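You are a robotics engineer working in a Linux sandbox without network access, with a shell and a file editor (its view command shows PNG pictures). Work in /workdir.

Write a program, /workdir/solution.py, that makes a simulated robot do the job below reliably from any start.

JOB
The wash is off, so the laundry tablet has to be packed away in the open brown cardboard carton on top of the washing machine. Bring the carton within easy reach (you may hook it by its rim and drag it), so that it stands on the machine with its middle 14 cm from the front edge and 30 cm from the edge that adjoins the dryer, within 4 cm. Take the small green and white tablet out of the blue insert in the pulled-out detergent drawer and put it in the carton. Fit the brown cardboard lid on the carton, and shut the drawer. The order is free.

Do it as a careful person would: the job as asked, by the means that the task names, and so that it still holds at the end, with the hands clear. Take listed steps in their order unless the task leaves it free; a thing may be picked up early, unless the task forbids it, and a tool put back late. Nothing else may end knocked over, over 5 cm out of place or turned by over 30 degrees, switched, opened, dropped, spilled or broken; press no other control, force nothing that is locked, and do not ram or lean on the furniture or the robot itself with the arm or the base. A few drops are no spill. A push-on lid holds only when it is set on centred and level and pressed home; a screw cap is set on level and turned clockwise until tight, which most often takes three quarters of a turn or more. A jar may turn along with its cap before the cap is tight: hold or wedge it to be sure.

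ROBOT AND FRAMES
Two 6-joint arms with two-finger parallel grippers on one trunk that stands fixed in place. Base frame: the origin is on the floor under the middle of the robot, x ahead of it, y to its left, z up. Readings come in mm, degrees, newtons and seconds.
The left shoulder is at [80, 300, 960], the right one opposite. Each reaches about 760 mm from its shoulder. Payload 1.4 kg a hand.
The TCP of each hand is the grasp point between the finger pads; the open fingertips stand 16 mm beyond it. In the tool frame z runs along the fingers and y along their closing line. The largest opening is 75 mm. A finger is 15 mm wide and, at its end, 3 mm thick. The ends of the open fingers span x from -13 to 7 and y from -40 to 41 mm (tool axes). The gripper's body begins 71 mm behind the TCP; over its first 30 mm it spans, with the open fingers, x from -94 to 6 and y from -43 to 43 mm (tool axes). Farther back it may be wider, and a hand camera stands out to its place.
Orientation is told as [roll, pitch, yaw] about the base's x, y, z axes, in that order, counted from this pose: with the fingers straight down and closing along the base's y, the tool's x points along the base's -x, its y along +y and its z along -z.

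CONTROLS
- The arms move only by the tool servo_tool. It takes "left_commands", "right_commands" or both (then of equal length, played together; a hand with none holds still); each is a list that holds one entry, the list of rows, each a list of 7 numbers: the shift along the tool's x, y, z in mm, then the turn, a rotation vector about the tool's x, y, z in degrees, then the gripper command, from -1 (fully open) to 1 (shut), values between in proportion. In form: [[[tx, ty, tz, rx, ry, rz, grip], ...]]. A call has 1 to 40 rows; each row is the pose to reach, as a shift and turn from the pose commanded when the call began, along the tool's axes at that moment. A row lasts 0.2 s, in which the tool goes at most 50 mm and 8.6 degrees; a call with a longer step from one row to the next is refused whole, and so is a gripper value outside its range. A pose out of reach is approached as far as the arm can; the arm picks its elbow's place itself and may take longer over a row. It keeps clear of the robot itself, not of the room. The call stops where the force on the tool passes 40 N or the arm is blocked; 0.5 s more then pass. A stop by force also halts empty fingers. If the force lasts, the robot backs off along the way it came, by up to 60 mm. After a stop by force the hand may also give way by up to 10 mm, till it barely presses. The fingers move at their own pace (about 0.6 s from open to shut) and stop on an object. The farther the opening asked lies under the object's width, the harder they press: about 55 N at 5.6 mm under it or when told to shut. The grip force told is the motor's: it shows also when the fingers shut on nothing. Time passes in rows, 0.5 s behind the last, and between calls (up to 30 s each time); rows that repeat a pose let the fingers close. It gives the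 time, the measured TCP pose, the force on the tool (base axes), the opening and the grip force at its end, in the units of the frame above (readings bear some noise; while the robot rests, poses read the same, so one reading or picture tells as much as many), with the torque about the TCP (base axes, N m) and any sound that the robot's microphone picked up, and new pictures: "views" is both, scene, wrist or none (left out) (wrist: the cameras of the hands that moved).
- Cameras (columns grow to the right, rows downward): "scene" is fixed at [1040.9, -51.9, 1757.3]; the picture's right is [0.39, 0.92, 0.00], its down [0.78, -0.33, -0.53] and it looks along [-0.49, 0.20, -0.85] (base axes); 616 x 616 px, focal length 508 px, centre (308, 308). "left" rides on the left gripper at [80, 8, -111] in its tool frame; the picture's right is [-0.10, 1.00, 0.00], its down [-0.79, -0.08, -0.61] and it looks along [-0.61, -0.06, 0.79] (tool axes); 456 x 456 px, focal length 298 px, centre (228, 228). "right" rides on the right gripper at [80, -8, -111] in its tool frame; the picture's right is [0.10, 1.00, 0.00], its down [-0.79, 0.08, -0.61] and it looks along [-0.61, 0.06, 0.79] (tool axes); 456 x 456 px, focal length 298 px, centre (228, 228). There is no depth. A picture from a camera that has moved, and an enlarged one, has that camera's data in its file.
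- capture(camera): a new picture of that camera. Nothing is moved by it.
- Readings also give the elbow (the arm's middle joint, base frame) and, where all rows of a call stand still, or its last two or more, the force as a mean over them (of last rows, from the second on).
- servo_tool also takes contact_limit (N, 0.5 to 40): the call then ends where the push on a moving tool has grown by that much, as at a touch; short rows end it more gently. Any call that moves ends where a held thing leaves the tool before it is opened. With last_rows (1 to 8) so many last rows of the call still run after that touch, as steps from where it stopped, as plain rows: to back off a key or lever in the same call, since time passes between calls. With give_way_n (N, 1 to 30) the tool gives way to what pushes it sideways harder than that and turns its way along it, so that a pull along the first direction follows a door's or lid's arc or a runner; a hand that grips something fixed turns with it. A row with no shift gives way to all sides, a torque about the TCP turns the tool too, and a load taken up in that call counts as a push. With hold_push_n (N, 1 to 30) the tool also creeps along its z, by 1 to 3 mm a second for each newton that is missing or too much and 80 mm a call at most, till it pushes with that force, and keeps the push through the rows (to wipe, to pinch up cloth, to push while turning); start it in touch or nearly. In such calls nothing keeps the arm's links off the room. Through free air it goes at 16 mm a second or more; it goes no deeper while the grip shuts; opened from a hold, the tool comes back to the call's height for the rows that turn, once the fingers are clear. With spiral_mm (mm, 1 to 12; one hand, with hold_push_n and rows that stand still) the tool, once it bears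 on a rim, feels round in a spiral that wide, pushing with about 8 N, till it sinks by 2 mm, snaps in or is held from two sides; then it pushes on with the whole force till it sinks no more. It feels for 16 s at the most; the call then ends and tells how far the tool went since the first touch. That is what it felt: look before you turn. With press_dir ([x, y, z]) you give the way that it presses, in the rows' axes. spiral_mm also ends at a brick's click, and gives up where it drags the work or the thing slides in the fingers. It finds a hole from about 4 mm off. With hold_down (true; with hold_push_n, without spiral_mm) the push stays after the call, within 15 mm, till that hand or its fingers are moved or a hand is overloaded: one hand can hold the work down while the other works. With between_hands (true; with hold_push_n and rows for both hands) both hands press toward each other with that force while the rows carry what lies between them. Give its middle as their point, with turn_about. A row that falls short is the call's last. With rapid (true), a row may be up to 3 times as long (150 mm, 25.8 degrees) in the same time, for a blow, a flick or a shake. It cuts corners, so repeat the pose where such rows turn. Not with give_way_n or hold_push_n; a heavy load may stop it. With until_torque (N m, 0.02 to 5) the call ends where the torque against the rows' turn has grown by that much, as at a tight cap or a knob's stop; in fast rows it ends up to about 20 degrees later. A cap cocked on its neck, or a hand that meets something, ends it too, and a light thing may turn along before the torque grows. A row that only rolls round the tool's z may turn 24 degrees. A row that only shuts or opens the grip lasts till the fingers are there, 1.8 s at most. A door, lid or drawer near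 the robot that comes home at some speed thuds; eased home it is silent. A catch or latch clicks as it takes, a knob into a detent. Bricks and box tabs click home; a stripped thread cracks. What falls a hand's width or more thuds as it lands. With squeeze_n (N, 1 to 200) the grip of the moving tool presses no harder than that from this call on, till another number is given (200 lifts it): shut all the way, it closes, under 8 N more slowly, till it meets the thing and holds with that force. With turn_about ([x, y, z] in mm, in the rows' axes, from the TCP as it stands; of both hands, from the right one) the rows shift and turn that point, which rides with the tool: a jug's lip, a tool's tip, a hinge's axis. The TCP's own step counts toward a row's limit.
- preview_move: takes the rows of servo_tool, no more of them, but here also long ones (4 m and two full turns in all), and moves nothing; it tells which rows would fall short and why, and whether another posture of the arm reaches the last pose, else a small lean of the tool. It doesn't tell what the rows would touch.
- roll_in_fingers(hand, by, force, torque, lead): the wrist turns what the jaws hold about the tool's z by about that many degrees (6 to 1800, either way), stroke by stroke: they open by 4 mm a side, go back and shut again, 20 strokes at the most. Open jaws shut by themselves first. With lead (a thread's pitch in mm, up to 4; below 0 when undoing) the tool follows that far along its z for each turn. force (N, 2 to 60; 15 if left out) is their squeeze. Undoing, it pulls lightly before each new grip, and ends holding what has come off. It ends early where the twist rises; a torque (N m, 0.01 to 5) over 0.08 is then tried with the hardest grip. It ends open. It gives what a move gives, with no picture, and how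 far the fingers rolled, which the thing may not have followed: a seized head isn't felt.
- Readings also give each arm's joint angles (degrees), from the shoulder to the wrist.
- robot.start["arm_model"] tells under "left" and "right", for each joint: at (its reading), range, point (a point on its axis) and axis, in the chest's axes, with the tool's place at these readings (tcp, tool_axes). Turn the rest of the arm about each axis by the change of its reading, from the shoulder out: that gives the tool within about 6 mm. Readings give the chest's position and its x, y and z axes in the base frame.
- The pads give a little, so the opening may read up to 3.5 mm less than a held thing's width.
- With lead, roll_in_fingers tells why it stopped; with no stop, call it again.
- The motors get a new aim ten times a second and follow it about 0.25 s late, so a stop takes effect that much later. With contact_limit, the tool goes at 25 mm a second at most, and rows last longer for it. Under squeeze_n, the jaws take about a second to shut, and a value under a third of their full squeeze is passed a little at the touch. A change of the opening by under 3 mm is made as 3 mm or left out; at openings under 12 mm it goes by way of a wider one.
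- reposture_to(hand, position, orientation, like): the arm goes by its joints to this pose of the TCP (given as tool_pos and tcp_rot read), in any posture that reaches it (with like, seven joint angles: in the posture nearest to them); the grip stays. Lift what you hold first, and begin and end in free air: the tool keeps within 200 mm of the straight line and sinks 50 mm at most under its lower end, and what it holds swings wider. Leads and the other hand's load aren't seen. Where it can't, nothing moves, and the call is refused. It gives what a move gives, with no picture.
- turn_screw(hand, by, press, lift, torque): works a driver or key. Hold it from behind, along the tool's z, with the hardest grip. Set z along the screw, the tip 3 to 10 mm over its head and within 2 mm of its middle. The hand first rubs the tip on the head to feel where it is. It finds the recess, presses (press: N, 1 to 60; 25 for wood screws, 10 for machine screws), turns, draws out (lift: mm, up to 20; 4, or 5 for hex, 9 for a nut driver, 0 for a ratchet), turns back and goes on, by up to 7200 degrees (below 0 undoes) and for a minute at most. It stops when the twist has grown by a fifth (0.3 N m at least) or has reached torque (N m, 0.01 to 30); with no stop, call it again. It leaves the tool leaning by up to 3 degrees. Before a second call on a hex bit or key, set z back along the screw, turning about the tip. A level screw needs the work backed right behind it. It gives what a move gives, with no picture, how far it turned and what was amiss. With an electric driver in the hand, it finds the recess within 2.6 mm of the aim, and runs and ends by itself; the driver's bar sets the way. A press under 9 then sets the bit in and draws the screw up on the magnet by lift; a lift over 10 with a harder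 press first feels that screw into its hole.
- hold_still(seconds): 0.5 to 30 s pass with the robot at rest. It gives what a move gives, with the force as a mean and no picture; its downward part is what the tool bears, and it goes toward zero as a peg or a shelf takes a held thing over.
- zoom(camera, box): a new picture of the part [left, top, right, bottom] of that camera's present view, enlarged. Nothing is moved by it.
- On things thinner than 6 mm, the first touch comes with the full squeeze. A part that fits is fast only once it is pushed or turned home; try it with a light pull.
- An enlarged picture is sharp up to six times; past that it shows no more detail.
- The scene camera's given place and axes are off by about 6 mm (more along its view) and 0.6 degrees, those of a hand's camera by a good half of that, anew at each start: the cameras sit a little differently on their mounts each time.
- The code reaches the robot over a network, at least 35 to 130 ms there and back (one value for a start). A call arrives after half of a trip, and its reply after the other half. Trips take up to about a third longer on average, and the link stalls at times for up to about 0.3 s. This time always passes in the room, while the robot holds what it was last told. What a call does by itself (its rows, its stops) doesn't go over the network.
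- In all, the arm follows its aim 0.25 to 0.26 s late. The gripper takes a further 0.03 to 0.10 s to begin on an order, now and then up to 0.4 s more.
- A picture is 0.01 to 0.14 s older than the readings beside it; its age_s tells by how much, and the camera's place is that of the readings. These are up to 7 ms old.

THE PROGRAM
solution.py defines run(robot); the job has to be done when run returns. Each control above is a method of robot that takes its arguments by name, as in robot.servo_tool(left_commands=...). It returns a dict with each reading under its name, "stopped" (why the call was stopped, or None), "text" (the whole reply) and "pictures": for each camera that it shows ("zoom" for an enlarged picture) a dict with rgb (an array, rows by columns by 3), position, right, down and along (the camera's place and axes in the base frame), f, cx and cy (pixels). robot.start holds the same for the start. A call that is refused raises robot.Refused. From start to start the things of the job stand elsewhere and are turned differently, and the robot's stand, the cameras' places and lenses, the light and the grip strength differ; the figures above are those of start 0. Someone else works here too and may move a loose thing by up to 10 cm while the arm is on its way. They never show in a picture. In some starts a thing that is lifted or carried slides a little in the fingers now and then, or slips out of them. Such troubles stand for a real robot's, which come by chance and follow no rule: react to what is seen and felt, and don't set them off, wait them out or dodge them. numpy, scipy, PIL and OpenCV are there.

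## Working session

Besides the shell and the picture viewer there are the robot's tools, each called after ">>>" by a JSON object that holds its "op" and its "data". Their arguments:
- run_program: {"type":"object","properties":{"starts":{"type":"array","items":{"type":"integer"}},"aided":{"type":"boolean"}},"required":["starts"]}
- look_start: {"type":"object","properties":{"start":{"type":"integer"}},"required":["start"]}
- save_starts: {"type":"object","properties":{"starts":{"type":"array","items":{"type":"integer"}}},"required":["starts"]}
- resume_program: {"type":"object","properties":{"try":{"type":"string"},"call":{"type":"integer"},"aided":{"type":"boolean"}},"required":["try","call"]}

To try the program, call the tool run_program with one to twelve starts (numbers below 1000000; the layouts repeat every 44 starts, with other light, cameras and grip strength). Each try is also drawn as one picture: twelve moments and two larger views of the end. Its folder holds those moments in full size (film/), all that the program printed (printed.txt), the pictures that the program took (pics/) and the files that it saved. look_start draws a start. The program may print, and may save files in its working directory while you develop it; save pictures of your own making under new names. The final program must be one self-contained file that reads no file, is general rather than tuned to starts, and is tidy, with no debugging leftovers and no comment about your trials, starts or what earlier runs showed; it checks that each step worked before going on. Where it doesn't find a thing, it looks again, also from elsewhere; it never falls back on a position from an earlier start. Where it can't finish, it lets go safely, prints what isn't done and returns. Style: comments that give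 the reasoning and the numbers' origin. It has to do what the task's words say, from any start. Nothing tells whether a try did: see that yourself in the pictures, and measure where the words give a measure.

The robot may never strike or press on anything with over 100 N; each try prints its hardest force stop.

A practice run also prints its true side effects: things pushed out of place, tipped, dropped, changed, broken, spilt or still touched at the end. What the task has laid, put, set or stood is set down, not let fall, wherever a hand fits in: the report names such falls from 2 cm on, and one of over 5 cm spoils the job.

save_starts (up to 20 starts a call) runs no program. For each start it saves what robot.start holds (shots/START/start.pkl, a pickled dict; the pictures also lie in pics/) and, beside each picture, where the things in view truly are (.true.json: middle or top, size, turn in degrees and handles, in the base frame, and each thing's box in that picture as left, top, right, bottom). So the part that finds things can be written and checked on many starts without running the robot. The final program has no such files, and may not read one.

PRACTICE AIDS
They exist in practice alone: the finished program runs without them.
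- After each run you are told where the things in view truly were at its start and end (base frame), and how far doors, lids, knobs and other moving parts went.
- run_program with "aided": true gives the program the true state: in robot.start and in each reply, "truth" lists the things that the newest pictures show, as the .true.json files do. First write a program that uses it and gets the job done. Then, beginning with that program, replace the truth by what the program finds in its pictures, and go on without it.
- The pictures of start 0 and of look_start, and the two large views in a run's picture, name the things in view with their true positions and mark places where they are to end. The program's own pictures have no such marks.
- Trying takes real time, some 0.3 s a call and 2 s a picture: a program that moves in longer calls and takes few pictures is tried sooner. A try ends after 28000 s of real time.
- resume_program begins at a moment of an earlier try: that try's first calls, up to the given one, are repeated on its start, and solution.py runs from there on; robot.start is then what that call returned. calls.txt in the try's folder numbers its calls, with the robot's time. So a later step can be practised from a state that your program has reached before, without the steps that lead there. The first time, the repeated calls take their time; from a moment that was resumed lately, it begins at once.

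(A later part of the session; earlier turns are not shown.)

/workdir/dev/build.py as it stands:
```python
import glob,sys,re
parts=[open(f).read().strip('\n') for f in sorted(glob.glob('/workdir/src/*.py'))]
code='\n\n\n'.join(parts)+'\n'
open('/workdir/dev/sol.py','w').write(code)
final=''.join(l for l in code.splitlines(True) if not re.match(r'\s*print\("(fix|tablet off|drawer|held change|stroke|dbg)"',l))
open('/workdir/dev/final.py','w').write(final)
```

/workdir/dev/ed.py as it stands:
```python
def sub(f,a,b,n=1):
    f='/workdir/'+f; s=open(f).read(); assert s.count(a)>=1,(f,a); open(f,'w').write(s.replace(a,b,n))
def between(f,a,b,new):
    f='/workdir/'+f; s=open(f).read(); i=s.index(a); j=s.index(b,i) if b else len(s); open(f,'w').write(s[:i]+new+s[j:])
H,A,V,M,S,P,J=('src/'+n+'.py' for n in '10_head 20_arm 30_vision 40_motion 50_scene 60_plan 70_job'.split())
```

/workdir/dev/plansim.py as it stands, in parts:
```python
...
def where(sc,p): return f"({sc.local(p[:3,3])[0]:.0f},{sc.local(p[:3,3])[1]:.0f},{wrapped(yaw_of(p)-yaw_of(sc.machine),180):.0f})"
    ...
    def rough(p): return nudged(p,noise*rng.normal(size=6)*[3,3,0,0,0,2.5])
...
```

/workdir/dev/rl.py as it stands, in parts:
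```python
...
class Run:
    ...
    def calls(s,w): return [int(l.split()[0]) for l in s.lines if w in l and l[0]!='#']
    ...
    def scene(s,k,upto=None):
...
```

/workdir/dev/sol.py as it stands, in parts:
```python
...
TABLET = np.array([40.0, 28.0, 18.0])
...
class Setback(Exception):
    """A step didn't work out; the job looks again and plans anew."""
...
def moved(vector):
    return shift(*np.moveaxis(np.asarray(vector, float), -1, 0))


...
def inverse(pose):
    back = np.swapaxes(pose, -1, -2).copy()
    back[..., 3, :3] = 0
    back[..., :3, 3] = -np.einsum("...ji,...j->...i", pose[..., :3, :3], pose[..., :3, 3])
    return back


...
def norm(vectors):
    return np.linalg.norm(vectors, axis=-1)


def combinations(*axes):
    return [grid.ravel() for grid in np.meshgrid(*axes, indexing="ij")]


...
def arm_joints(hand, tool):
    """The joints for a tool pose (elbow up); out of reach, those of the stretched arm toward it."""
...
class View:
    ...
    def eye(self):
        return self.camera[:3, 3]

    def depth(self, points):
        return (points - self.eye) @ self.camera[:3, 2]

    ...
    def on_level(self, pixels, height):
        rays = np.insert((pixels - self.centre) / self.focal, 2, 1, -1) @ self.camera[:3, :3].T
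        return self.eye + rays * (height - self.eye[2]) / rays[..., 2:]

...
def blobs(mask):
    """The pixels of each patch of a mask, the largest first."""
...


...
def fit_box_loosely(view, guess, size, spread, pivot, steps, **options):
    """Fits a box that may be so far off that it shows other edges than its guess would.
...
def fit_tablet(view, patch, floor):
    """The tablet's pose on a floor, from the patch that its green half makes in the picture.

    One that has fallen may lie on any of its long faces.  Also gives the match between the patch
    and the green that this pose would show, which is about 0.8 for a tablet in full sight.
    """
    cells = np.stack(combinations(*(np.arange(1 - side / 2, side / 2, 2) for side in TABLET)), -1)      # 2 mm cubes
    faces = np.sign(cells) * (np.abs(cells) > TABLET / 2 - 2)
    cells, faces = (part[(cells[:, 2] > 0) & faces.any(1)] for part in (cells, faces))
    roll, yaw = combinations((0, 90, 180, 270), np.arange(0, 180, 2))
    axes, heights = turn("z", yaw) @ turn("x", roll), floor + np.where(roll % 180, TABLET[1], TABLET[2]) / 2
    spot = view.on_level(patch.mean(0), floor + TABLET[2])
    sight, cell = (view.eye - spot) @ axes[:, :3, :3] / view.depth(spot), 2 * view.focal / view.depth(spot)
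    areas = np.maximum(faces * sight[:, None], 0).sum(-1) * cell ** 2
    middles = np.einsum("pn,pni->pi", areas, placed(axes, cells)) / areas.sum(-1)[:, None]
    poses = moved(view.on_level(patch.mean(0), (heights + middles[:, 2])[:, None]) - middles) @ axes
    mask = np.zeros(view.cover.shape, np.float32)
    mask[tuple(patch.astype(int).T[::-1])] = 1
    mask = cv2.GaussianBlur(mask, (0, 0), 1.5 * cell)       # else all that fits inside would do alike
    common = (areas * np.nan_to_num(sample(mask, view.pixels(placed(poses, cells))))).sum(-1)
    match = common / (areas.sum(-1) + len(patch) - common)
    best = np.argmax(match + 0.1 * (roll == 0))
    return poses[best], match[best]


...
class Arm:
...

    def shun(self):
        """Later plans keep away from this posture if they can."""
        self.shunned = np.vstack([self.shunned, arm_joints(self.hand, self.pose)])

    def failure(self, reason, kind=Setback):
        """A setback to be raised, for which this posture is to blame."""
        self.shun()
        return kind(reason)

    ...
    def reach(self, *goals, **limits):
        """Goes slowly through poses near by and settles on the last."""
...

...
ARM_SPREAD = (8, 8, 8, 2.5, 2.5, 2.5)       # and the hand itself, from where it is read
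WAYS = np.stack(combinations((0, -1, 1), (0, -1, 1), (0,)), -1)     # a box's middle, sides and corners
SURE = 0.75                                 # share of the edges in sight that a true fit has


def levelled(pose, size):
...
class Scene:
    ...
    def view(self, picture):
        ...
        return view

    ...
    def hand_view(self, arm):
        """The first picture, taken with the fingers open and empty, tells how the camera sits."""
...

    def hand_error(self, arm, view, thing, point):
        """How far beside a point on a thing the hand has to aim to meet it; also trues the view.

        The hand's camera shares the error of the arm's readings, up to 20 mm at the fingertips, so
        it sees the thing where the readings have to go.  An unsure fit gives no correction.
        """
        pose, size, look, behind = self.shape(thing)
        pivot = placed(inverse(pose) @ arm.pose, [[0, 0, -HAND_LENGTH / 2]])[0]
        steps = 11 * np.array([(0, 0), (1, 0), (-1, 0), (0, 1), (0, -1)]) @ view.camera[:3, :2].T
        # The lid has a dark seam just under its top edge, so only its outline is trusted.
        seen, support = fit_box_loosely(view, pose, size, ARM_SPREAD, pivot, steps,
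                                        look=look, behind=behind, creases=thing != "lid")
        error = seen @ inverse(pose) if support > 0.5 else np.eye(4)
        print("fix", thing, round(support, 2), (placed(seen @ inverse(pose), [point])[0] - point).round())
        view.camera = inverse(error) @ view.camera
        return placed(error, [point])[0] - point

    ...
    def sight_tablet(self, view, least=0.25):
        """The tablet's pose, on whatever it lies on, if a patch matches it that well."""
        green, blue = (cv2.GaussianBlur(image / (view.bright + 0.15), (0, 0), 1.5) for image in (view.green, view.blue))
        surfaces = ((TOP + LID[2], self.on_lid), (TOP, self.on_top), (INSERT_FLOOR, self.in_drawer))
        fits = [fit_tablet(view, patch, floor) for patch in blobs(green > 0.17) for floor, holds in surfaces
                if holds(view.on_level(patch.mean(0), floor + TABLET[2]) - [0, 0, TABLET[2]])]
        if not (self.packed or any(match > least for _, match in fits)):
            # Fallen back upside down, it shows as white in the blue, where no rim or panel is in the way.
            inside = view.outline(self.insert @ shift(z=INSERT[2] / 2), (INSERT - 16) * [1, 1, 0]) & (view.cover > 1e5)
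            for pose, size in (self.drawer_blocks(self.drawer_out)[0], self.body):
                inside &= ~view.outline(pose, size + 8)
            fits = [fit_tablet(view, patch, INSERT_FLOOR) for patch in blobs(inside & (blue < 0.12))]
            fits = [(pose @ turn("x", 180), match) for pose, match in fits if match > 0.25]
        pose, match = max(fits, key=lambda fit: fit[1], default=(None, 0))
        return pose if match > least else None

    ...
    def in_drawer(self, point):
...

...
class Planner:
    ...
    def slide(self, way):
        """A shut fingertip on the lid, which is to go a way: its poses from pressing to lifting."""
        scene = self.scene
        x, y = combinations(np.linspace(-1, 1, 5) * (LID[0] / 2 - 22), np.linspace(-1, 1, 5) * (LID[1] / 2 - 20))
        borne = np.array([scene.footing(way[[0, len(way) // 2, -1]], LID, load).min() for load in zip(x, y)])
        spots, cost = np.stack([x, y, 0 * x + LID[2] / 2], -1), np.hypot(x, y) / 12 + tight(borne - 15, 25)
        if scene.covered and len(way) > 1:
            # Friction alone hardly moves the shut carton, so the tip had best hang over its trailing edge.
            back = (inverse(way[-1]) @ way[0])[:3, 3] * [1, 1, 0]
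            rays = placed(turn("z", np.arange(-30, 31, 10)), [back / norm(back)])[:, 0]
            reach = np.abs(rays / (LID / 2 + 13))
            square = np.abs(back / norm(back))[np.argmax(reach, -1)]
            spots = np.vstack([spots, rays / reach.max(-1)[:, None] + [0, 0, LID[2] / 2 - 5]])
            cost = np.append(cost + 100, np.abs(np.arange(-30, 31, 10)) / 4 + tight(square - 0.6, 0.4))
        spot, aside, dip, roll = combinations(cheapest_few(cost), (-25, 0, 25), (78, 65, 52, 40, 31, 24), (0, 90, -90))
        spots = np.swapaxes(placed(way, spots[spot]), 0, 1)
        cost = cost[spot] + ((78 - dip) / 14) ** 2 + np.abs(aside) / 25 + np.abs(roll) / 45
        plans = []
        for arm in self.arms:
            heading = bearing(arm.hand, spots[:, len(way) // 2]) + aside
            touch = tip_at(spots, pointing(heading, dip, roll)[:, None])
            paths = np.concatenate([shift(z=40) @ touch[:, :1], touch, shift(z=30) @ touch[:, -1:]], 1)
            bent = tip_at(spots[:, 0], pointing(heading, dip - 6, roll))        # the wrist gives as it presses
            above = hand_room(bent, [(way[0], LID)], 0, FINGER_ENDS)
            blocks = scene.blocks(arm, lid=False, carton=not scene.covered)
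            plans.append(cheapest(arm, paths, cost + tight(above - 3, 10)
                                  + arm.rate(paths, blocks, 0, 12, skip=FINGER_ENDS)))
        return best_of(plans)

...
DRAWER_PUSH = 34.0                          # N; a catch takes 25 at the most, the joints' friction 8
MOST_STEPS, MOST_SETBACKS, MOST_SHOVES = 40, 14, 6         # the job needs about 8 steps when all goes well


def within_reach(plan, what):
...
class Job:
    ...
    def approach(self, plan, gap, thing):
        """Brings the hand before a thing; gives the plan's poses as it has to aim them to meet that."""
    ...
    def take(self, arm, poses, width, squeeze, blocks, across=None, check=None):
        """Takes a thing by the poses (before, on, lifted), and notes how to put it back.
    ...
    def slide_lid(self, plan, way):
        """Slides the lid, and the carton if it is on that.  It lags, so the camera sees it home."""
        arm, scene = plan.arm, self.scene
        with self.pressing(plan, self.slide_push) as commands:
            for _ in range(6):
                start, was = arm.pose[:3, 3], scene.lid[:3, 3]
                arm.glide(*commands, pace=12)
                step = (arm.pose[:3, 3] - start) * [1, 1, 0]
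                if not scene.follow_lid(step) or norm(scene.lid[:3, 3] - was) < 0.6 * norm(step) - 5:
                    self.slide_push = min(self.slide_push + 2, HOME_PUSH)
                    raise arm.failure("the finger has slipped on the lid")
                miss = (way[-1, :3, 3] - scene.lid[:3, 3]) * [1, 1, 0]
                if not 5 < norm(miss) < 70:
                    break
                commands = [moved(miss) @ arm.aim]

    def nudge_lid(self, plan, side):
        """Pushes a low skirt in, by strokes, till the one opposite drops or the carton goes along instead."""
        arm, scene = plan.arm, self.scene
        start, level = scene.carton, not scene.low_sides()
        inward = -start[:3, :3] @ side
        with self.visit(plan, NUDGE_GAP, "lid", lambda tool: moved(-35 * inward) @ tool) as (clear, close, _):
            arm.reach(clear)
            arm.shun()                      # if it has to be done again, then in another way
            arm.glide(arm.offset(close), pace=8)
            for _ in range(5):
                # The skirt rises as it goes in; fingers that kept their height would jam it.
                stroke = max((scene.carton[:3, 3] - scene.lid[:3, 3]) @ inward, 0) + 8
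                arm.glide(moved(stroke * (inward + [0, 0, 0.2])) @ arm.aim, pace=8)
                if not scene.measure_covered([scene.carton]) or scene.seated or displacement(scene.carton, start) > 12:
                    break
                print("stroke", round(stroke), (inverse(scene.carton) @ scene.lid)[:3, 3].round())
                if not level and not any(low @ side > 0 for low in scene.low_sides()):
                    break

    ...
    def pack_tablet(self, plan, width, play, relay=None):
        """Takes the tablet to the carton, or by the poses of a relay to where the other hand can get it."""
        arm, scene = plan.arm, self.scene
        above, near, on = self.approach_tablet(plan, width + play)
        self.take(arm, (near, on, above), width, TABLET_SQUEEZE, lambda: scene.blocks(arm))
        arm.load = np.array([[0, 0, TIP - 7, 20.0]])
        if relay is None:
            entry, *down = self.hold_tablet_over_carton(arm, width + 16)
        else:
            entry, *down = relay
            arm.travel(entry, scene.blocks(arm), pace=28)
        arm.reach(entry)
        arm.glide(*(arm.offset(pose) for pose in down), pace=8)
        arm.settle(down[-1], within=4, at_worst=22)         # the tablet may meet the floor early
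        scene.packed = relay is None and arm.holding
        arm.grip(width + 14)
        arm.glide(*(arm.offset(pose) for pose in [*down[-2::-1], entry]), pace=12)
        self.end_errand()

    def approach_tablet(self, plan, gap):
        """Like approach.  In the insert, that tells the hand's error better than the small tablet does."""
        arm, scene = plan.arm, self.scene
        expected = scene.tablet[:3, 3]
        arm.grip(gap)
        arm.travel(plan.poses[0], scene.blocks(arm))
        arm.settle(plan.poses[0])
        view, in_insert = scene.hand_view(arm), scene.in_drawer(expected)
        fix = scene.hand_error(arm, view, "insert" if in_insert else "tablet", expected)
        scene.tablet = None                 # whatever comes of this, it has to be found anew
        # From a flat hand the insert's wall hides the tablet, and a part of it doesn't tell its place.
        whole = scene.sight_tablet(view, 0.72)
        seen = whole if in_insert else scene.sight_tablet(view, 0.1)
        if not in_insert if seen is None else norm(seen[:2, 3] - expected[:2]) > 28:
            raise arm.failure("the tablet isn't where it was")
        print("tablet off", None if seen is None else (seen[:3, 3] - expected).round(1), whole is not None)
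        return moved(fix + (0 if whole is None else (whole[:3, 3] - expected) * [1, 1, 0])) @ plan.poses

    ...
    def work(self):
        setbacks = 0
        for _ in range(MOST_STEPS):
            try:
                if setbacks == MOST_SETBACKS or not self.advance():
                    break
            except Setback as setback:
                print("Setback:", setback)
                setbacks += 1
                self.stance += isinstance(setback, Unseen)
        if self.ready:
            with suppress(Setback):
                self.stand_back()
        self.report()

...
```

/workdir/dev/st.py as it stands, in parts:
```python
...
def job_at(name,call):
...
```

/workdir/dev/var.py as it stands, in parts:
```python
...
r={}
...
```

```bash
cd /workdir/dev; cp -r ../src src_043; cat > e1.py <<'EOF'
from ed import *
sub(P,'''        cost = cost[spot] + ((78 - dip) / 14) ** 2 + np.abs(aside) / 25 + np.abs(roll) / 45
''','''        cost = cost[spot] + ((78 - dip) / 14) ** 2 + np.abs(aside) / 25 + np.abs(roll) / 45
        if len(way) > 1 and not scene.covered:
            # A fingertip grips well when it stands steep or lies on its side, less in between, not on its back.
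            cost += np.where((roll == 0) & (dip < 60), np.inf, 8 * (dip == 40))
''')
sub(M,'''    def shun(self):
        """Later plans keep away from this posture if they can."""
        self.shunned = np.vstack([self.shunned, arm_joints(self.hand, self.pose)])

    def failure(self, reason, kind=Setback):
        """A setback to be raised, for which this posture is to blame."""
        self.shun()
''','''    def shun(self, pose):
        """Later plans keep away from this posture if they can."""
        self.shunned = np.vstack([self.shunned, arm_joints(self.hand, pose)])

    def failure(self, reason, kind=Setback):
        """A setback to be raised, for which the present posture is to blame."""
        self.shun(self.pose)
''')
sub(J,'''            arm.shun()                      # if it has''','''            arm.shun(arm.pose)              # if it has''')
sub(J,'''                    raise arm.failure("the finger has slipped on the lid")''','''                    arm.shun(plan.poses[1])
                    raise Setback("the finger has slipped on the lid")''')
sub(S,'''        fits = [fit_tablet(view, patch, floor) for patch in blobs(green > 0.17) for floor, holds in surfaces
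                if holds(view.on_level(patch.mean(0), floor + TABLET[2]) - [0, 0, TABLET[2]])]
''','''        fits = [fit_tablet(view, patch, floor) for patch in blobs(green > 0.17) for floor, holds in surfaces
                if holds(view.on_level(patch.mean(0), floor + TABLET[2]) - [0, 0, TABLET[2]])]
''')
sub(V,'''    cells = np.stack(combinations(*(np.arange(1 - side / 2, side / 2, 2) for side in TABLET)), -1)      # 2 mm cubes
''','''    spot = view.on_level(patch.mean(0), floor + TABLET[2])
    if not 50 < view.depth(spot) < 2000:    # that floor lies behind the camera, or near its horizon
        return moved(spot), 0.0
    cells = np.stack(combinations(*(np.arange(1 - side / 2, side / 2, 2) for side in TABLET)), -1)      # 2 mm cubes
''')
sub(V,'''    spot = view.on_level(patch.mean(0), floor + TABLET[2])
    sight, cell''','''    sight, cell''')
# the tablet as a hint for the insert's fit
sub(S,'''    def hand_error(self, arm, view, thing, point):''','''    def hand_error(self, arm, view, thing, point, hint=np.zeros(3)):''')
sub(S,'''it sees the thing where the readings have to go.  An unsure fit gives no correction.''','''it sees the thing where the readings have to go.  An unsure fit leaves it at the hint.''')
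sub(S,'''        seen, support = fit_box_loosely(view, pose, size, ARM_SPREAD, pivot, steps,
                                        look=look, behind=behind, creases=thing != "lid")
        error = seen @ inverse(pose) if support > 0.5 else np.eye(4)
''','''        seen, support = fit_box_loosely(view, moved(hint) @ pose, size, ARM_SPREAD, pivot, steps,
                                        look=look, behind=behind, creases=thing != "lid")
        error = seen @ inverse(pose) if support > 0.5 else moved(hint)
''')
sub(J,'''        fix = scene.hand_error(arm, view, "insert" if in_insert else "tablet", expected)
''','''        rough = scene.sight_tablet(view, 0.5) if in_insert else None
        hint = np.zeros(3) if rough is None else (rough[:3, 3] - expected) * [1, 1, 0]
        fix = scene.hand_error(arm, view, "insert" if in_insert else "tablet", expected, hint)
''')
sub(J,'''        self.take(arm, (near, on, above), width''','''        arm.reach(above)                    # a slanting way down could meet the insert's rim
        self.take(arm, (near, on, above), width''')
EOF
python3 e1.py; python3 build.py; cat > t47.py <<'EOF'
"replay all hand views of the tablet approach, with and without hint"
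from st import *
import sol,glob,os,sys,re
out=[]
sol.print=lambda *a: out.append(a)
for d in sorted(glob.glob('/workdir/runs/'+sys.argv[1])):
    name=os.path.basename(d)
    if not os.path.exists(d+'/states.pkl'): continue
    for c0 in [int(m) for m in re.findall(r'^\[(\d+)\].*-> pack_tablet',open(d+'/notes.txt').read(),re.M)]:
        j,R=job_at(name,c0); sc=j.scene
        ks=[x for x in R.calls('approach_tablet.hand_view') if x>c0]
        if not ks: continue
        k=ks[0]; h=R.log[k-1][1]['camera']
        j.link.readings=next(r for n,_,r in R.log[:k][::-1] if 'left_tool_pos' in r); j.link.robot.capture=lambda camera: R.log[k-1][2]
        arm=j.arms[h]; e=sc.tablet[:3,3]
        if not sc.in_drawer(e): continue
        s=f"{name[:3]}_{name[9:]}:{k}{h[0]}"; tot=[]
        for use in (0,1):
            v=sc.hand_view(arm); rough=sc.sight_tablet(v,0.5) if use else None
            hint=np.zeros(3) if rough is None else (rough[:3,3]-e)*[1,1,0]
            fix=sc.hand_error(arm,v,'insert',e,hint); w=sc.sight_tablet(v,0.72)
            tot.append(fix+(0 if w is None else (w[:3,3]-e)*[1,1,0]))
            s+=f" | h{hint[:2].round()} s{out[-1][2]} {tot[-1].round()} {'-' if w is None else (w[:2,3]-e[:2]).round()}"
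        if norm(tot[0]-tot[1])>3 or out[-1][2]<.6: print(s,flush=True)
EOF
OMP_NUM_THREADS=1 python3 t47.py '04[0-3]_*'
```

```text
041_222:40r | h[0. 0.] s0.59 [-2.  9. -1.] - | h[0. 0.] s0.59 [-2.  9. -1.] -
041_224:36l | h[0. 0.] s0.77 [ -2. -11.   0.] - | h[  4. -10.] s0.79 [  5. -11.  -2.] -
041_225:71r | h[0. 0.] s0.82 [8. 5. 0.] - | h[36. 33.] s0.72 [13. 10. -0.] -
043_242:36l | h[0. 0.] s0.72 [ 2. -9.  0.] [ 2. -1.] | h[ 2. -8.] s0.77 [  0. -12.   7.] [-1.  5.]
043_243:37l | h[0. 0.] s0.8 [  4. -12.  -1.] [2. 0.] | h[  4. -12.] s0.87 [  8. -12.  -7.] [0. 2.]
043_244:52l | h[0. 0.] s0.37 [  1. -31.   0.] [  1. -31.] | h[  1. -31.] s0.97 [ -3. -34.   7.] [-7. 10.]
043_244:63l | h[0. 0.] s0.37 [ -3. -33.   0.] [ -3. -33.] | h[ -3. -33.] s1.0 [ -4. -35.   6.] [-7. 10.]
043_244:72l | h[0. 0.] s0.48 [ -1. -32.   0.] [ -1. -32.] | h[ -1. -32.] s0.86 [ -2. -34.   6.] [-8.  9.]
043_244:81l | h[0. 0.] s0.47 [  2. -34.   0.] [  2. -34.] | h[  2. -34.] s0.92 [ -1. -32.   6.] [-8. 11.]
043_244:90l | h[0. 0.] s0.6 [ -0. -24. -17.] [ 1. -6.] | h[ -3. -32.] s0.84 [ -4. -35.   4.] [-7.  8.]
043_246:36r | h[0. 0.] s0.52 [-1.  8. -2.] - | h[0. 0.] s0.52 [-1.  8. -2.] -
```

```bash
cd /workdir/dev; cat > e1.py <<'EOF'
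from ed import *
between(J,'''        view, in_insert = scene.hand_view(arm), scene.in_drawer(expected)''','''        seen = whole if in_insert''','''        view, in_insert = scene.hand_view(arm), scene.in_drawer(expected)
        # From a flat hand the insert's wall hides the tablet, and a part of it doesn't tell its place.
        whole = scene.sight_tablet(view, WHOLE) if in_insert else None
        hint = np.zeros(3) if whole is None else (whole[:3, 3] - expected) * [1, 1, 0]
        fix = scene.hand_error(arm, view, "insert" if in_insert else "tablet", expected, hint)
        scene.tablet = None                 # whatever comes of this, it has to be found anew
        whole = scene.sight_tablet(view, WHOLE)
''')
sub(J,'''        """Like approach.  In the insert, that tells the hand's error better than the small tablet does."""''','''        """Like approach.  The insert tells the error in height better than the small tablet in it does."""''')
sub(S,'''SURE = 0.75                                 # share of the edges in sight that a true fit has
''','''SURE = 0.75                                 # share of the edges in sight that a true fit has
WHOLE = 0.72                                # the tablet's match when none of it is hidden
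''')
sub(J,'''            except Setback as setback:
                print("Setback:", setback)
                setbacks += 1
                self.stance += isinstance(setback, Unseen)
        if self.ready:
            with suppress(Setback):''','''            except (Setback, *BREAKDOWNS) as setback:
                print("Setback:", setback)
                setbacks += 1
                self.stance += isinstance(setback, (Unseen, *BREAKDOWNS))
        if self.ready:
            with suppress(Setback, *BREAKDOWNS):''')
sub(J,'''MOST_STEPS, MOST_SETBACKS, MOST_SHOVES = 40, 14, 6         # the job needs about 8 steps when all goes well
''','''MOST_STEPS, MOST_SETBACKS, MOST_SHOVES = 40, 14, 6         # the job needs about 8 steps when all goes well
BREAKDOWNS = ArithmeticError, ValueError, IndexError, cv2.error     # of a fit on a picture that makes no sense
''')
EOF
python3 e1.py; python3 build.py; OMP_NUM_THREADS=1 timeout 550 python3 var.py s1
```

```text
s1 steps 258 median 10 6:78 21:39 27:127 29:81 34:39
```

>>> {"op": "run_program", "data": {"starts": [234,244,269,278,313,322,323,285,291,293,357,366], "aided": true}}

```text
start 234: the program ran to its end; ended at 343 s after 249 calls; force stops 1, the hardest at 40 N; side effects: none; picture: runs/044_start234/film.png
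truly, at the start (base frame, mm): keepsake box middle [615.0, -346.0, 898.0], turned -158.0 degrees; washing machine top top [686.0, -318.0, 850.0], turned 135.0 degrees; laundry tablet middle [593.0, 38.0, 754.0], turned 135.0 degrees; keepsake box lid middle [741.0, -141.0, 862.0], turned 161.0 degrees; washing machine detergent drawer middle [575.0, 56.0, 763.0], slid to 170.0 (shut 0.0, open 170.0); laundry soap bar middle [400.0, -343.0, 864.0], turned 135.0 degrees; washing machine power key middle [350.0, -325.0, 775.0], slid to -0.0 (shut 0.0, open 2.0); washing machine start key middle [389.0, -286.0, 775.0], slid to -0.0 (shut 0.0, open 2.0); detergent insert middle [593.0, 38.0, 766.0], turned -135.0 degrees
truly, at the end (base frame, mm): keepsake box middle [632.0, -274.0, 898.0], turned -172.0 degrees; keepsake box lid middle [632.0, -275.0, 936.0], turned -172.0 degrees; washing machine detergent drawer middle [695.0, -64.0, 763.0], slid to 0.0 (shut 0.0, open 170.0); laundry soap bar middle [399.0, -343.0, 864.0], turned 135.0 degrees
truly, parts that move: washing machine detergent drawer slides from 0 (shut) to 170 (open) mm: 170 at the start, -0 to 170 on the way, 0 at the end; washing machine power key slides from 0 (shut) to 2 (open) mm: -0 at the start, -0 to -0 on the way, -0 at the end; washing machine start key slides from 0 (shut) to 2 (open) mm: -0 at the start, -0 to -0 on the way, -0 at the end; washing machine programme dial turns from 0 (shut) to 300 (open) degrees: 0 at the start, 0 to 0 on the way, 0 at the end; washing machine door turns from 0 (shut) to 125 (open) degrees: 0 at the start, 0 to 0 on the way, 0 at the end
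slide12 pack31 <the fingers missed> pack49 shut80 slide101 drag120 put144 shut202 nudge220 press236 end249 <Done.>

start 244: the program ran to its end; ended at 320 s after 231 calls; force stops 0; side effects: none; picture: runs/044_start244/film.png
truly, at the start (base frame, mm): keepsake box middle [717.0, 380.0, 898.0], turned 148.0 degrees; washing machine top top [640.0, 310.0, 850.0], turned -90.0 degrees; laundry tablet middle [454.0, -8.0, 754.0], turned -90.0 degrees; keepsake box lid middle [410.0, 389.0, 862.0], turned -90.0 degrees; washing machine detergent drawer middle [454.0, -33.0, 763.0], slid to 170.0 (shut 0.0, open 170.0); detergent insert middle [454.0, -8.0, 766.0], turned 0.0 degrees; washing machine programme dial middle [632.0, 69.0, 779.0], turned to 0.0 degrees (shut 0.0, open 300.0)
truly, at the end (base frame, mm): keepsake box middle [651.0, 237.0, 898.0], turned 90.0 degrees; keepsake box lid middle [652.0, 237.0, 936.0], turned -90.0 degrees; washing machine detergent drawer middle [454.0, 137.0, 763.0], slid to 0.0 (shut 0.0, open 170.0)
truly, parts that move: washing machine detergent drawer slides from 0 (shut) to 170 (open) mm: 170 at the start, -0 to 170 on the way, 0 at the end; washing machine programme dial turns from 0 (shut) to 300 (open) degrees: 0 at the start, 0 to 0 on the way, 0 at the end; washing machine start key slides from 0 (shut) to 2 (open) mm: -0 at the start, -0 to -0 on the way, -0 at the end; washing machine power key slides from 0 (shut) to 2 (open) mm: -0 at the start, -0 to -0 on the way, -0 at the end; washing machine door turns from 0 (shut) to 125 (open) degrees: 0 at the start, 0 to 0 on the way, 0 at the end
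drag12 pack33 shut62 slide86 <the finger has slipped on the lid> slide102 drag122 put147 nudge204 press219 end231 <Done.>

start 269: the program ran to its end; ended at 328 s after 241 calls; force stops 1, the hardest at 40 N; side effects: none; picture: runs/044_start269/film.png
truly, at the start (base frame, mm): keepsake box middle [740.0, -496.0, 898.0], turned -141.0 degrees; washing machine top top [686.0, -318.0, 850.0], turned 135.0 degrees; laundry tablet middle [593.0, 38.0, 754.0], turned 135.0 degrees; keepsake box lid middle [874.0, -246.0, 862.0], turned 175.0 degrees; washing machine detergent drawer middle [575.0, 56.0, 763.0], slid to 170.0 (shut 0.0, open 170.0); laundry soap bar middle [493.0, -436.0, 864.0], turned 135.0 degrees; detergent insert middle [593.0, 38.0, 766.0], turned -135.0 degrees; tumble dryer cord middle [569.0, -769.0, 781.0]; tumble dryer plug middle [583.0, -781.0, 1080.0], turned -135.0 degrees; washing machine cord middle [648.0, -703.0, 777.0]
truly, at the end (base frame, mm): keepsake box middle [639.0, -260.0, 898.0], turned -84.0 degrees; washing machine top top [686.0, -318.0, 850.0], turned 135.0 degrees; keepsake box lid middle [639.0, -262.0, 936.0], turned 96.0 degrees; washing machine detergent drawer middle [695.0, -64.0, 763.0], slid to 0.4 (shut 0.0, open 170.0); laundry soap bar middle [493.0, -436.0, 864.0], turned 135.0 degrees
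truly, parts that move: washing machine detergent drawer slides from 0 (shut) to 170 (open) mm: 170 at the start, -0 to 170 on the way, 0.4 at the end; washing machine door turns from 0 (shut) to 125 (open) degrees: 0 at the start, 0 to 0 on the way, 0 at the end; washing machine programme dial turns from 0 (shut) to 300 (open) degrees: 0 at the start, 0 to 0 on the way, 0 at the end
slide12 <the finger has slipped on the lid> slide30 <the finger has slipped on the lid> drag48 pack71 shut99 slide125 drag146 put168 nudge207 press225 end241 <Done.>

start 278: the program ran to its end; ended at 278 s after 202 calls; force stops 1, the hardest at 40 N; side effects: none; picture: runs/044_start278/film.png
truly, at the start (base frame, mm): keepsake box middle [615.0, -346.0, 898.0], turned -158.0 degrees; washing machine top top [686.0, -318.0, 850.0], turned 135.0 degrees; laundry tablet middle [593.0, 38.0, 754.0], turned 135.0 degrees; keepsake box lid middle [741.0, -141.0, 862.0], turned 161.0 degrees; washing machine detergent drawer middle [575.0, 56.0, 763.0], slid to 170.0 (shut 0.0, open 170.0); laundry soap bar middle [400.0, -343.0, 864.0], turned 135.0 degrees; washing machine power key middle [350.0, -325.0, 775.0], slid to -0.0 (shut 0.0, open 2.0); washing machine start key middle [389.0, -286.0, 775.0], slid to -0.0 (shut 0.0, open 2.0); washing machine programme dial middle [521.0, -142.0, 779.0], turned to 0.0 degrees (shut 0.0, open 300.0); detergent insert middle [593.0, 38.0, 766.0], turned -135.0 degrees
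truly, at the end (base frame, mm): keepsake box middle [628.0, -244.0, 898.0], turned 172.0 degrees; washing machine top top [686.0, -318.0, 850.0], turned 135.0 degrees; keepsake box lid middle [629.0, -245.0, 936.0], turned 172.0 degrees; washing machine detergent drawer middle [695.0, -64.0, 763.0], slid to 0.0 (shut 0.0, open 170.0); laundry soap bar middle [400.0, -343.0, 864.0], turned 135.0 degrees
truly, parts that move: washing machine detergent drawer slides from 0 (shut) to 170 (open) mm: 170 at the start, -0 to 170 on the way, 0 at the end; washing machine power key slides from 0 (shut) to 2 (open) mm: -0 at the start, -0 to -0 on the way, -0 at the end; washing machine start key slides from 0 (shut) to 2 (open) mm: -0 at the start, -0 to -0 on the way, -0 at the end; washing machine programme dial turns from 0 (shut) to 300 (open) degrees: 0 at the start, 0 to 0 on the way, 0 at the end; tumble dryer programme dial turns from 0 (shut) to 210 (open) degrees: 0 at the start, 0 to 0 on the way, 0 at the end; washing machine door turns from 0 (shut) to 125 (open) degrees: 0 at the start, 0 to 0 on the way, 0 at the end
slide12 <the finger has slipped on the lid> pack31 shut62 slide86 drag106 put129 nudge168 press186 end202 <Done.>

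start 313: the program ran to its end; ended at 301 s after 219 calls; force stops 1, the hardest at 40 N; side effects: none; picture: runs/044_start313/film.png
truly, at the start (base frame, mm): keepsake box middle [740.0, -496.0, 898.0], turned -141.0 degrees; washing machine top top [686.0, -318.0, 850.0], turned 135.0 degrees; laundry tablet middle [593.0, 38.0, 754.0], turned 135.0 degrees; keepsake box lid middle [874.0, -246.0, 862.0], turned 175.0 degrees; washing machine detergent drawer middle [575.0, 56.0, 763.0], slid to 170.0 (shut 0.0, open 170.0); tumble dryer programme dial middle [170.0, -464.0, 779.0], turned to 0.0 degrees (shut 0.0, open 210.0); laundry soap bar middle [493.0, -436.0, 864.0], turned 135.0 degrees; detergent insert middle [593.0, 38.0, 766.0], turned -135.0 degrees; tumble dryer cord middle [569.0, -769.0, 781.0]; tumble dryer door middle [74.0, -550.0, 510.0], turned to 0.0 degrees (shut 0.0, open 125.0); tumble dryer plug middle [583.0, -781.0, 1080.0], turned -135.0 degrees; washing machine cord middle [648.0, -703.0, 777.0]
truly, at the end (base frame, mm): keepsake box middle [631.0, -271.0, 898.0], turned -169.0 degrees; keepsake box lid middle [630.0, -272.0, 936.0], turned -170.0 degrees; washing machine detergent drawer middle [695.0, -64.0, 763.0], slid to 0.0 (shut 0.0, open 170.0); laundry soap bar middle [493.0, -436.0, 864.0], turned 135.0 degrees
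truly, parts that move: washing machine detergent drawer slides from 0 (shut) to 170 (open) mm: 170 at the start, -0 to 170 on the way, 0 at the end; tumble dryer programme dial turns from 0 (shut) to 210 (open) degrees: 0 at the start, 0 to 0 on the way, 0 at the end; tumble dryer door turns from 0 (shut) to 125 (open) degrees: 0 at the start, 0 to 0 on the way, 0 at the end; washing machine programme dial turns from 0 (shut) to 300 (open) degrees: 0 at the start, 0 to 0 on the way, 0 at the end; washing machine door turns from 0 (shut) to 125 (open) degrees: 0 at the start, 0 to 0 on the way, 0 at the end; washing machine start key slides from 0 (shut) to 2 (open) mm: -0 at the start, -0 to -0 on the way, -0 at the end; washing machine power key slides from 0 (shut) to 2 (open) mm: -0 at the start, -0 to -0 on the way, -0 at the end
slide12 <the finger has slipped on the lid> slide30 drag50 pack71 shut99 drag124 put145 nudge189 press204 end219 <Done.>

start 322: the program ran to its end; ended at 250 s after 184 calls; force stops 1, the hardest at 40 N; side effects: none; picture: runs/044_start322/film.png
truly, at the start (base frame, mm): keepsake box middle [615.0, -346.0, 898.0], turned -158.0 degrees; washing machine top top [686.0, -318.0, 850.0], turned 135.0 degrees; laundry tablet middle [593.0, 38.0, 754.0], turned 135.0 degrees; keepsake box lid middle [741.0, -141.0, 862.0], turned 161.0 degrees; washing machine detergent drawer middle [575.0, 56.0, 763.0], slid to 170.0 (shut 0.0, open 170.0); laundry soap bar middle [400.0, -343.0, 864.0], turned 135.0 degrees; washing machine power key middle [350.0, -325.0, 775.0], slid to -0.0 (shut 0.0, open 2.0); washing machine start key middle [389.0, -286.0, 775.0], slid to -0.0 (shut 0.0, open 2.0); detergent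 insert middle [593.0, 38.0, 766.0], turned -135.0 degrees
truly, at the end (base frame, mm): keepsake box middle [627.0, -271.0, 898.0], turned -171.0 degrees; keepsake box lid middle [627.0, -272.0, 936.0], turned -171.0 degrees; washing machine detergent drawer middle [695.0, -64.0, 763.0], slid to 0.0 (shut 0.0, open 170.0); laundry soap bar middle [400.0, -343.0, 864.0], turned 135.0 degrees
truly, parts that move: washing machine detergent drawer slides from 0 (shut) to 170 (open) mm: 170 at the start, -0 to 170 on the way, 0 at the end; washing machine power key slides from 0 (shut) to 2 (open) mm: -0 at the start, -0 to -0 on the way, -0 at the end; washing machine start key slides from 0 (shut) to 2 (open) mm: -0 at the start, -0 to -0 on the way, -0 at the end; washing machine programme dial turns from 0 (shut) to 300 (open) degrees: 0 at the start, 0 to 0 on the way, 0 at the end; washing machine door turns from 0 (shut) to 125 (open) degrees: 0 at the start, 0 to 0 on the way, 0 at the end
slide12 pack33 shut61 drag86 put108 nudge154 press169 end184 <Done.>

start 323: the program ran to its end; ended at 289 s after 200 calls; force stops 0; side effects: none; picture: runs/044_start323/film.png
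truly, at the start (base frame, mm): keepsake box middle [588.0, -461.0, 898.0], turned 132.0 degrees; washing machine top top [686.0, -318.0, 850.0], turned 135.0 degrees; laundry tablet middle [593.0, 38.0, 754.0], turned 135.0 degrees; keepsake box lid middle [718.0, -112.0, 862.0], turned 103.0 degrees; washing machine detergent drawer middle [575.0, 56.0, 763.0], slid to 170.0 (shut 0.0, open 170.0); tumble dryer programme dial middle [170.0, -464.0, 779.0], turned to 0.0 degrees (shut 0.0, open 210.0); laundry soap bar middle [403.0, -346.0, 864.0], turned 135.0 degrees; tumble dryer start key middle [-35.0, -682.0, 775.0], slid to -0.0 (shut 0.0, open 2.0); washing machine power key middle [350.0, -325.0, 775.0], slid to -0.0 (shut 0.0, open 2.0); detergent insert middle [593.0, 38.0, 766.0], turned -135.0 degrees; washing machine start key middle [389.0, -286.0, 775.0], slid to -0.0 (shut 0.0, open 2.0); tumble dryer cord middle [569.0, -769.0, 781.0]; tumble dryer door middle [74.0, -550.0, 510.0], turned to 0.0 degrees (shut 0.0, open 125.0); tumble dryer plug middle [583.0, -781.0, 1080.0], turned -135.0 degrees; washing machine cord middle [648.0, -703.0, 777.0]
truly, at the end (base frame, mm): keepsake box middle [636.0, -249.0, 898.0], turned 132.0 degrees; keepsake box lid middle [636.0, -250.0, 936.0], turned 132.0 degrees; washing machine detergent drawer middle [695.0, -64.0, 763.0], slid to 0.0 (shut 0.0, open 170.0); laundry soap bar middle [403.0, -346.0, 864.0], turned 135.0 degrees
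truly, parts that move: washing machine detergent drawer slides from 0 (shut) to 170 (open) mm: 170 at the start, 0 to 170 on the way, 0 at the end; tumble dryer programme dial turns from 0 (shut) to 210 (open) degrees: 0 at the start, 0 to 0 on the way, 0 at the end; tumble dryer start key slides from 0 (shut) to 2 (open) mm: -0 at the start, -0 to -0 on the way, -0 at the end; washing machine power key slides from 0 (shut) to 2 (open) mm: -0 at the start, -0 to -0 on the way, -0 at the end; washing machine start key slides from 0 (shut) to 2 (open) mm: -0 at the start, -0 to -0 on the way, -0 at the end; tumble dryer door turns from 0 (shut) to 125 (open) degrees: 0 at the start, 0 to 0 on the way, 0 at the end; washing machine programme dial turns from 0 (shut) to 300 (open) degrees: 0 at the start, 0 to 0 on the way, 0 at the end; washing machine door turns from 0 (shut) to 125 (open) degrees: 0 at the start, 0 to 0 on the way, 0 at the end
slide12 pack28 shut58 slide78 drag98 put117 nudge155 nudge171 press185 end200 <Done.>

start 285: the program ran to its end; ended at 340 s after 246 calls; force stops 0; side effects: none; picture: runs/044_start285/film.png
truly, at the start (base frame, mm): keepsake box middle [389.0, 895.0, 898.0], turned 133.0 degrees; washing machine top top [375.0, 672.0, 850.0], turned -45.0 degrees; laundry tablet middle [468.0, 315.0, 754.0], turned -45.0 degrees; keepsake box lid middle [281.0, 613.0, 862.0], turned -15.0 degrees; washing machine detergent drawer middle [486.0, 297.0, 763.0], slid to 170.0 (shut 0.0, open 170.0); detergent insert middle [468.0, 315.0, 766.0], turned 45.0 degrees; washing machine programme dial middle [540.0, 496.0, 779.0], turned to 0.0 degrees (shut 0.0, open 300.0); washing machine door middle [549.0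, 494.0, 510.0], turned to 0.0 degrees (shut 0.0, open 125.0)
truly, at the end (base frame, mm): keepsake box middle [415.0, 609.0, 898.0], turned -165.0 degrees; keepsake box lid middle [414.0, 608.0, 936.0], turned 15.0 degrees; washing machine detergent drawer middle [366.0, 418.0, 763.0], slid to -0.0 (shut 0.0, open 170.0)
truly, parts that move: washing machine detergent drawer slides from 0 (shut) to 170 (open) mm: 170 at the start, -0 to 170 on the way, -0 at the end; washing machine programme dial turns from 0 (shut) to 300 (open) degrees: 0 at the start, 0 to 0 on the way, 0 at the end; washing machine door turns from 0 (shut) to 125 (open) degrees: 0 at the start, 0 to 0 on the way, 0 at the end; washing machine start key slides from 0 (shut) to 2 (open) mm: -0 at the start, -0 to -0 on the way, -0 at the end; washing machine power key slides from 0 (shut) to 2 (open) mm: -0 at the start, -0 to -0 on the way, -0 at the end; tumble dryer programme dial turns from 0 (shut) to 210 (open) degrees: 0 at the start, 0 to 0 on the way, 0 at the end
drag12 pack31 shut60 slide103 drag121 drag140 put160 nudge195 press210 slide222 end246 <Done.>

start 291: the program ran to its end; ended at 284 s after 204 calls; force stops 0; side effects: none; picture: runs/044_start291/film.png
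truly, at the start (base frame, mm): keepsake box middle [317.0, 736.0, 898.0], turned 117.0 degrees; washing machine top top [375.0, 672.0, 850.0], turned -45.0 degrees; laundry tablet middle [468.0, 315.0, 754.0], turned -45.0 degrees; keepsake box lid middle [214.0, 539.0, 862.0], turned -54.0 degrees; washing machine detergent drawer middle [486.0, 297.0, 763.0], slid to 170.0 (shut 0.0, open 170.0)
truly, at the end (base frame, mm): keepsake box middle [436.0, 605.0, 898.0], turned 162.0 degrees; keepsake box lid middle [434.0, 604.0, 936.0], turned -18.0 degrees; washing machine detergent drawer middle [366.0, 418.0, 763.0], slid to -0.0 (shut 0.0, open 170.0)
truly, parts that move: washing machine detergent drawer slides from 0 (shut) to 170 (open) mm: 170 at the start, -0 to 170 on the way, -0 at the end; washing machine programme dial turns from 0 (shut) to 300 (open) degrees: 0 at the start, 0 to 0 on the way, 0 at the end; washing machine door turns from 0 (shut) to 125 (open) degrees: 0 at the start, 0 to 0 on the way, 0 at the end; washing machine start key slides from 0 (shut) to 2 (open) mm: -0 at the start, -0 to -0 on the way, -0 at the end; washing machine power key slides from 0 (shut) to 2 (open) mm: -0 at the start, -0 to -0 on the way, -0 at the end; washing machine drum turns from 0 (shut) to 360 (open) degrees: 0 at the start, 0 to 0 on the way, 0 at the end
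pack12 shut40 slide86 drag104 put127 nudge160 press176 slide190 <the finger has slipped on the lid> end204 <Done.>

start 293: the program ran to its end; ended at 292 s after 218 calls; force stops 0; side effects: none; picture: runs/044_start293/film.png
truly, at the start (base frame, mm): keepsake box middle [316.0, 824.0, 898.0], turned -67.0 degrees; washing machine top top [375.0, 672.0, 850.0], turned -45.0 degrees; laundry tablet middle [468.0, 315.0, 754.0], turned -45.0 degrees; keepsake box lid middle [183.0, 644.0, 862.0], turned 148.0 degrees; washing machine detergent drawer middle [486.0, 297.0, 763.0], slid to 170.0 (shut 0.0, open 170.0); detergent insert middle [468.0, 315.0, 766.0], turned 45.0 degrees; washing machine programme dial middle [540.0, 496.0, 779.0], turned to 0.0 degrees (shut 0.0, open 300.0)
truly, at the end (base frame, mm): keepsake box middle [410.0, 597.0, 898.0], turned 12.0 degrees; keepsake box lid middle [411.0, 599.0, 936.0], turned -168.0 degrees; washing machine detergent drawer middle [366.0, 418.0, 763.0], slid to -0.0 (shut 0.0, open 170.0)
truly, parts that move: washing machine detergent drawer slides from 0 (shut) to 170 (open) mm: 170 at the start, 0 to 170 on the way, -0 at the end; washing machine programme dial turns from 0 (shut) to 300 (open) degrees: 0 at the start, 0 to 0 on the way, 0 at the end; washing machine door turns from 0 (shut) to 125 (open) degrees: 0 at the start, 0 to 0 on the way, 0 at the end; washing machine start key slides from 0 (shut) to 2 (open) mm: -0 at the start, -0 to -0 on the way, -0 at the end; washing machine power key slides from 0 (shut) to 2 (open) mm: -0 at the start, -0 to -0 on the way, -0 at the end; tumble dryer programme dial turns from 0 (shut) to 210 (open) degrees: 0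 at the start, 0 to 0 on the way, 0 at the end
pack12 shut40 slide84 <the lid has been moved> slide91 drag110 put128 nudge170 press187 slide203 <the finger has slipped on the lid> end218 <Done.>

start 357: the program ran to its end; ended at 310 s after 220 calls; force stops 0; side effects: none; picture: runs/044_start357/film.png
truly, at the start (base frame, mm): keepsake box middle [740.0, -496.0, 898.0], turned -141.0 degrees; washing machine top top [686.0, -318.0, 850.0], turned 135.0 degrees; laundry tablet middle [593.0, 38.0, 754.0], turned 135.0 degrees; keepsake box lid middle [874.0, -246.0, 862.0], turned 175.0 degrees; washing machine detergent drawer middle [575.0, 56.0, 763.0], slid to 170.0 (shut 0.0, open 170.0); tumble dryer programme dial middle [170.0, -464.0, 779.0], turned to 0.0 degrees (shut 0.0, open 210.0); laundry soap bar middle [493.0, -436.0, 864.0], turned 135.0 degrees; washing machine power key middle [350.0, -325.0, 775.0], slid to -0.0 (shut 0.0, open 2.0); detergent insert middle [593.0, 38.0, 766.0], turned -135.0 degrees; washing machine start key middle [389.0, -286.0, 775.0], slid to -0.0 (shut 0.0, open 2.0); tumble dryer cord middle [569.0, -769.0, 781.0]; tumble dryer door middle [74.0, -550.0, 510.0], turned to 0.0 degrees (shut 0.0, open 125.0); tumble dryer plug middle [583.0, -781.0, 1080.0], turned -135.0 degrees; washing machine cord middle [648.0, -703.0, 777.0]
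truly, at the end (base frame, mm): keepsake box middle [630.0, -275.0, 898.0], turned -169.0 degrees; keepsake box lid middle [629.0, -275.0, 936.0], turned -169.0 degrees; washing machine detergent drawer middle [695.0, -64.0, 763.0], slid to 0.2 (shut 0.0, open 170.0); laundry soap bar middle [493.0, -436.0, 864.0], turned 135.0 degrees
truly, parts that move: washing machine detergent drawer slides from 0 (shut) to 170 (open) mm: 170 at the start, -0 to 170 on the way, 0.2 at the end; tumble dryer programme dial turns from 0 (shut) to 210 (open) degrees: 0 at the start, 0 to 0 on the way, 0 at the end; washing machine power key slides from 0 (shut) to 2 (open) mm: -0 at the start, -0 to -0 on the way, -0 at the end; washing machine start key slides from 0 (shut) to 2 (open) mm: -0 at the start, -0 to -0 on the way, -0 at the end; tumble dryer door turns from 0 (shut) to 125 (open) degrees: 0 at the start, 0 to 0 on the way, 0 at the end; washing machine programme dial turns from 0 (shut) to 300 (open) degrees: 0 at the start, 0 to 0 on the way, 0 at the end; washing machine drum turns from 0 (shut) to 360 (open) degrees: 0 at the start, 0 to 0 on the way, 0 at the end; washing machine door turns from 0 (shut) to 125 (open) degrees: 0 at the start, 0 to 0 on the way, 0 at the end
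slide12 drag35 pack57 shut87 slide110 drag130 put150 nudge192 press207 end220 <Done.>

start 366: the program ran to its end; ended at 270 s after 203 calls; force stops 1, the hardest at 40 N; side effects: none; picture: runs/044_start366/film.png
truly, at the start (base frame, mm): keepsake box middle [615.0, -346.0, 898.0], turned -158.0 degrees; washing machine top top [686.0, -318.0, 850.0], turned 135.0 degrees; laundry tablet middle [593.0, 38.0, 754.0], turned 135.0 degrees; keepsake box lid middle [741.0, -141.0, 862.0], turned 161.0 degrees; washing machine detergent drawer middle [575.0, 56.0, 763.0], slid to 170.0 (shut 0.0, open 170.0); laundry soap bar middle [400.0, -343.0, 864.0], turned 135.0 degrees; washing machine power key middle [350.0, -325.0, 775.0], slid to -0.0 (shut 0.0, open 2.0); washing machine start key middle [389.0, -286.0, 775.0], slid to -0.0 (shut 0.0, open 2.0); detergent insert middle [593.0, 38.0, 766.0], turned -135.0 degrees
truly, at the end (base frame, mm): keepsake box middle [631.0, -269.0, 898.0], turned -171.0 degrees; washing machine top top [686.0, -318.0, 850.0], turned 135.0 degrees; keepsake box lid middle [630.0, -269.0, 936.0], turned -171.0 degrees; washing machine detergent drawer middle [695.0, -64.0, 763.0], slid to 0.0 (shut 0.0, open 170.0); laundry soap bar middle [400.0, -343.0, 864.0], turned 135.0 degrees
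truly, parts that move: washing machine detergent drawer slides from 0 (shut) to 170 (open) mm: 170 at the start, -0 to 170 on the way, 0 at the end; washing machine power key slides from 0 (shut) to 2 (open) mm: -0 at the start, -0 to -0 on the way, -0 at the end; washing machine start key slides from 0 (shut) to 2 (open) mm: -0 at the start, -0 to -0 on the way, -0 at the end; washing machine door turns from 0 (shut) to 125 (open) degrees: 0 at the start, 0 to 0 on the way, 0 at the end; washing machine programme dial turns from 0 (shut) to 300 (open) degrees: 0 at the start, 0 to 0 on the way, 0 at the end
slide12 pack35 shut64 shut86 drag105 put129 nudge174 press189 end203 <Done.>
```

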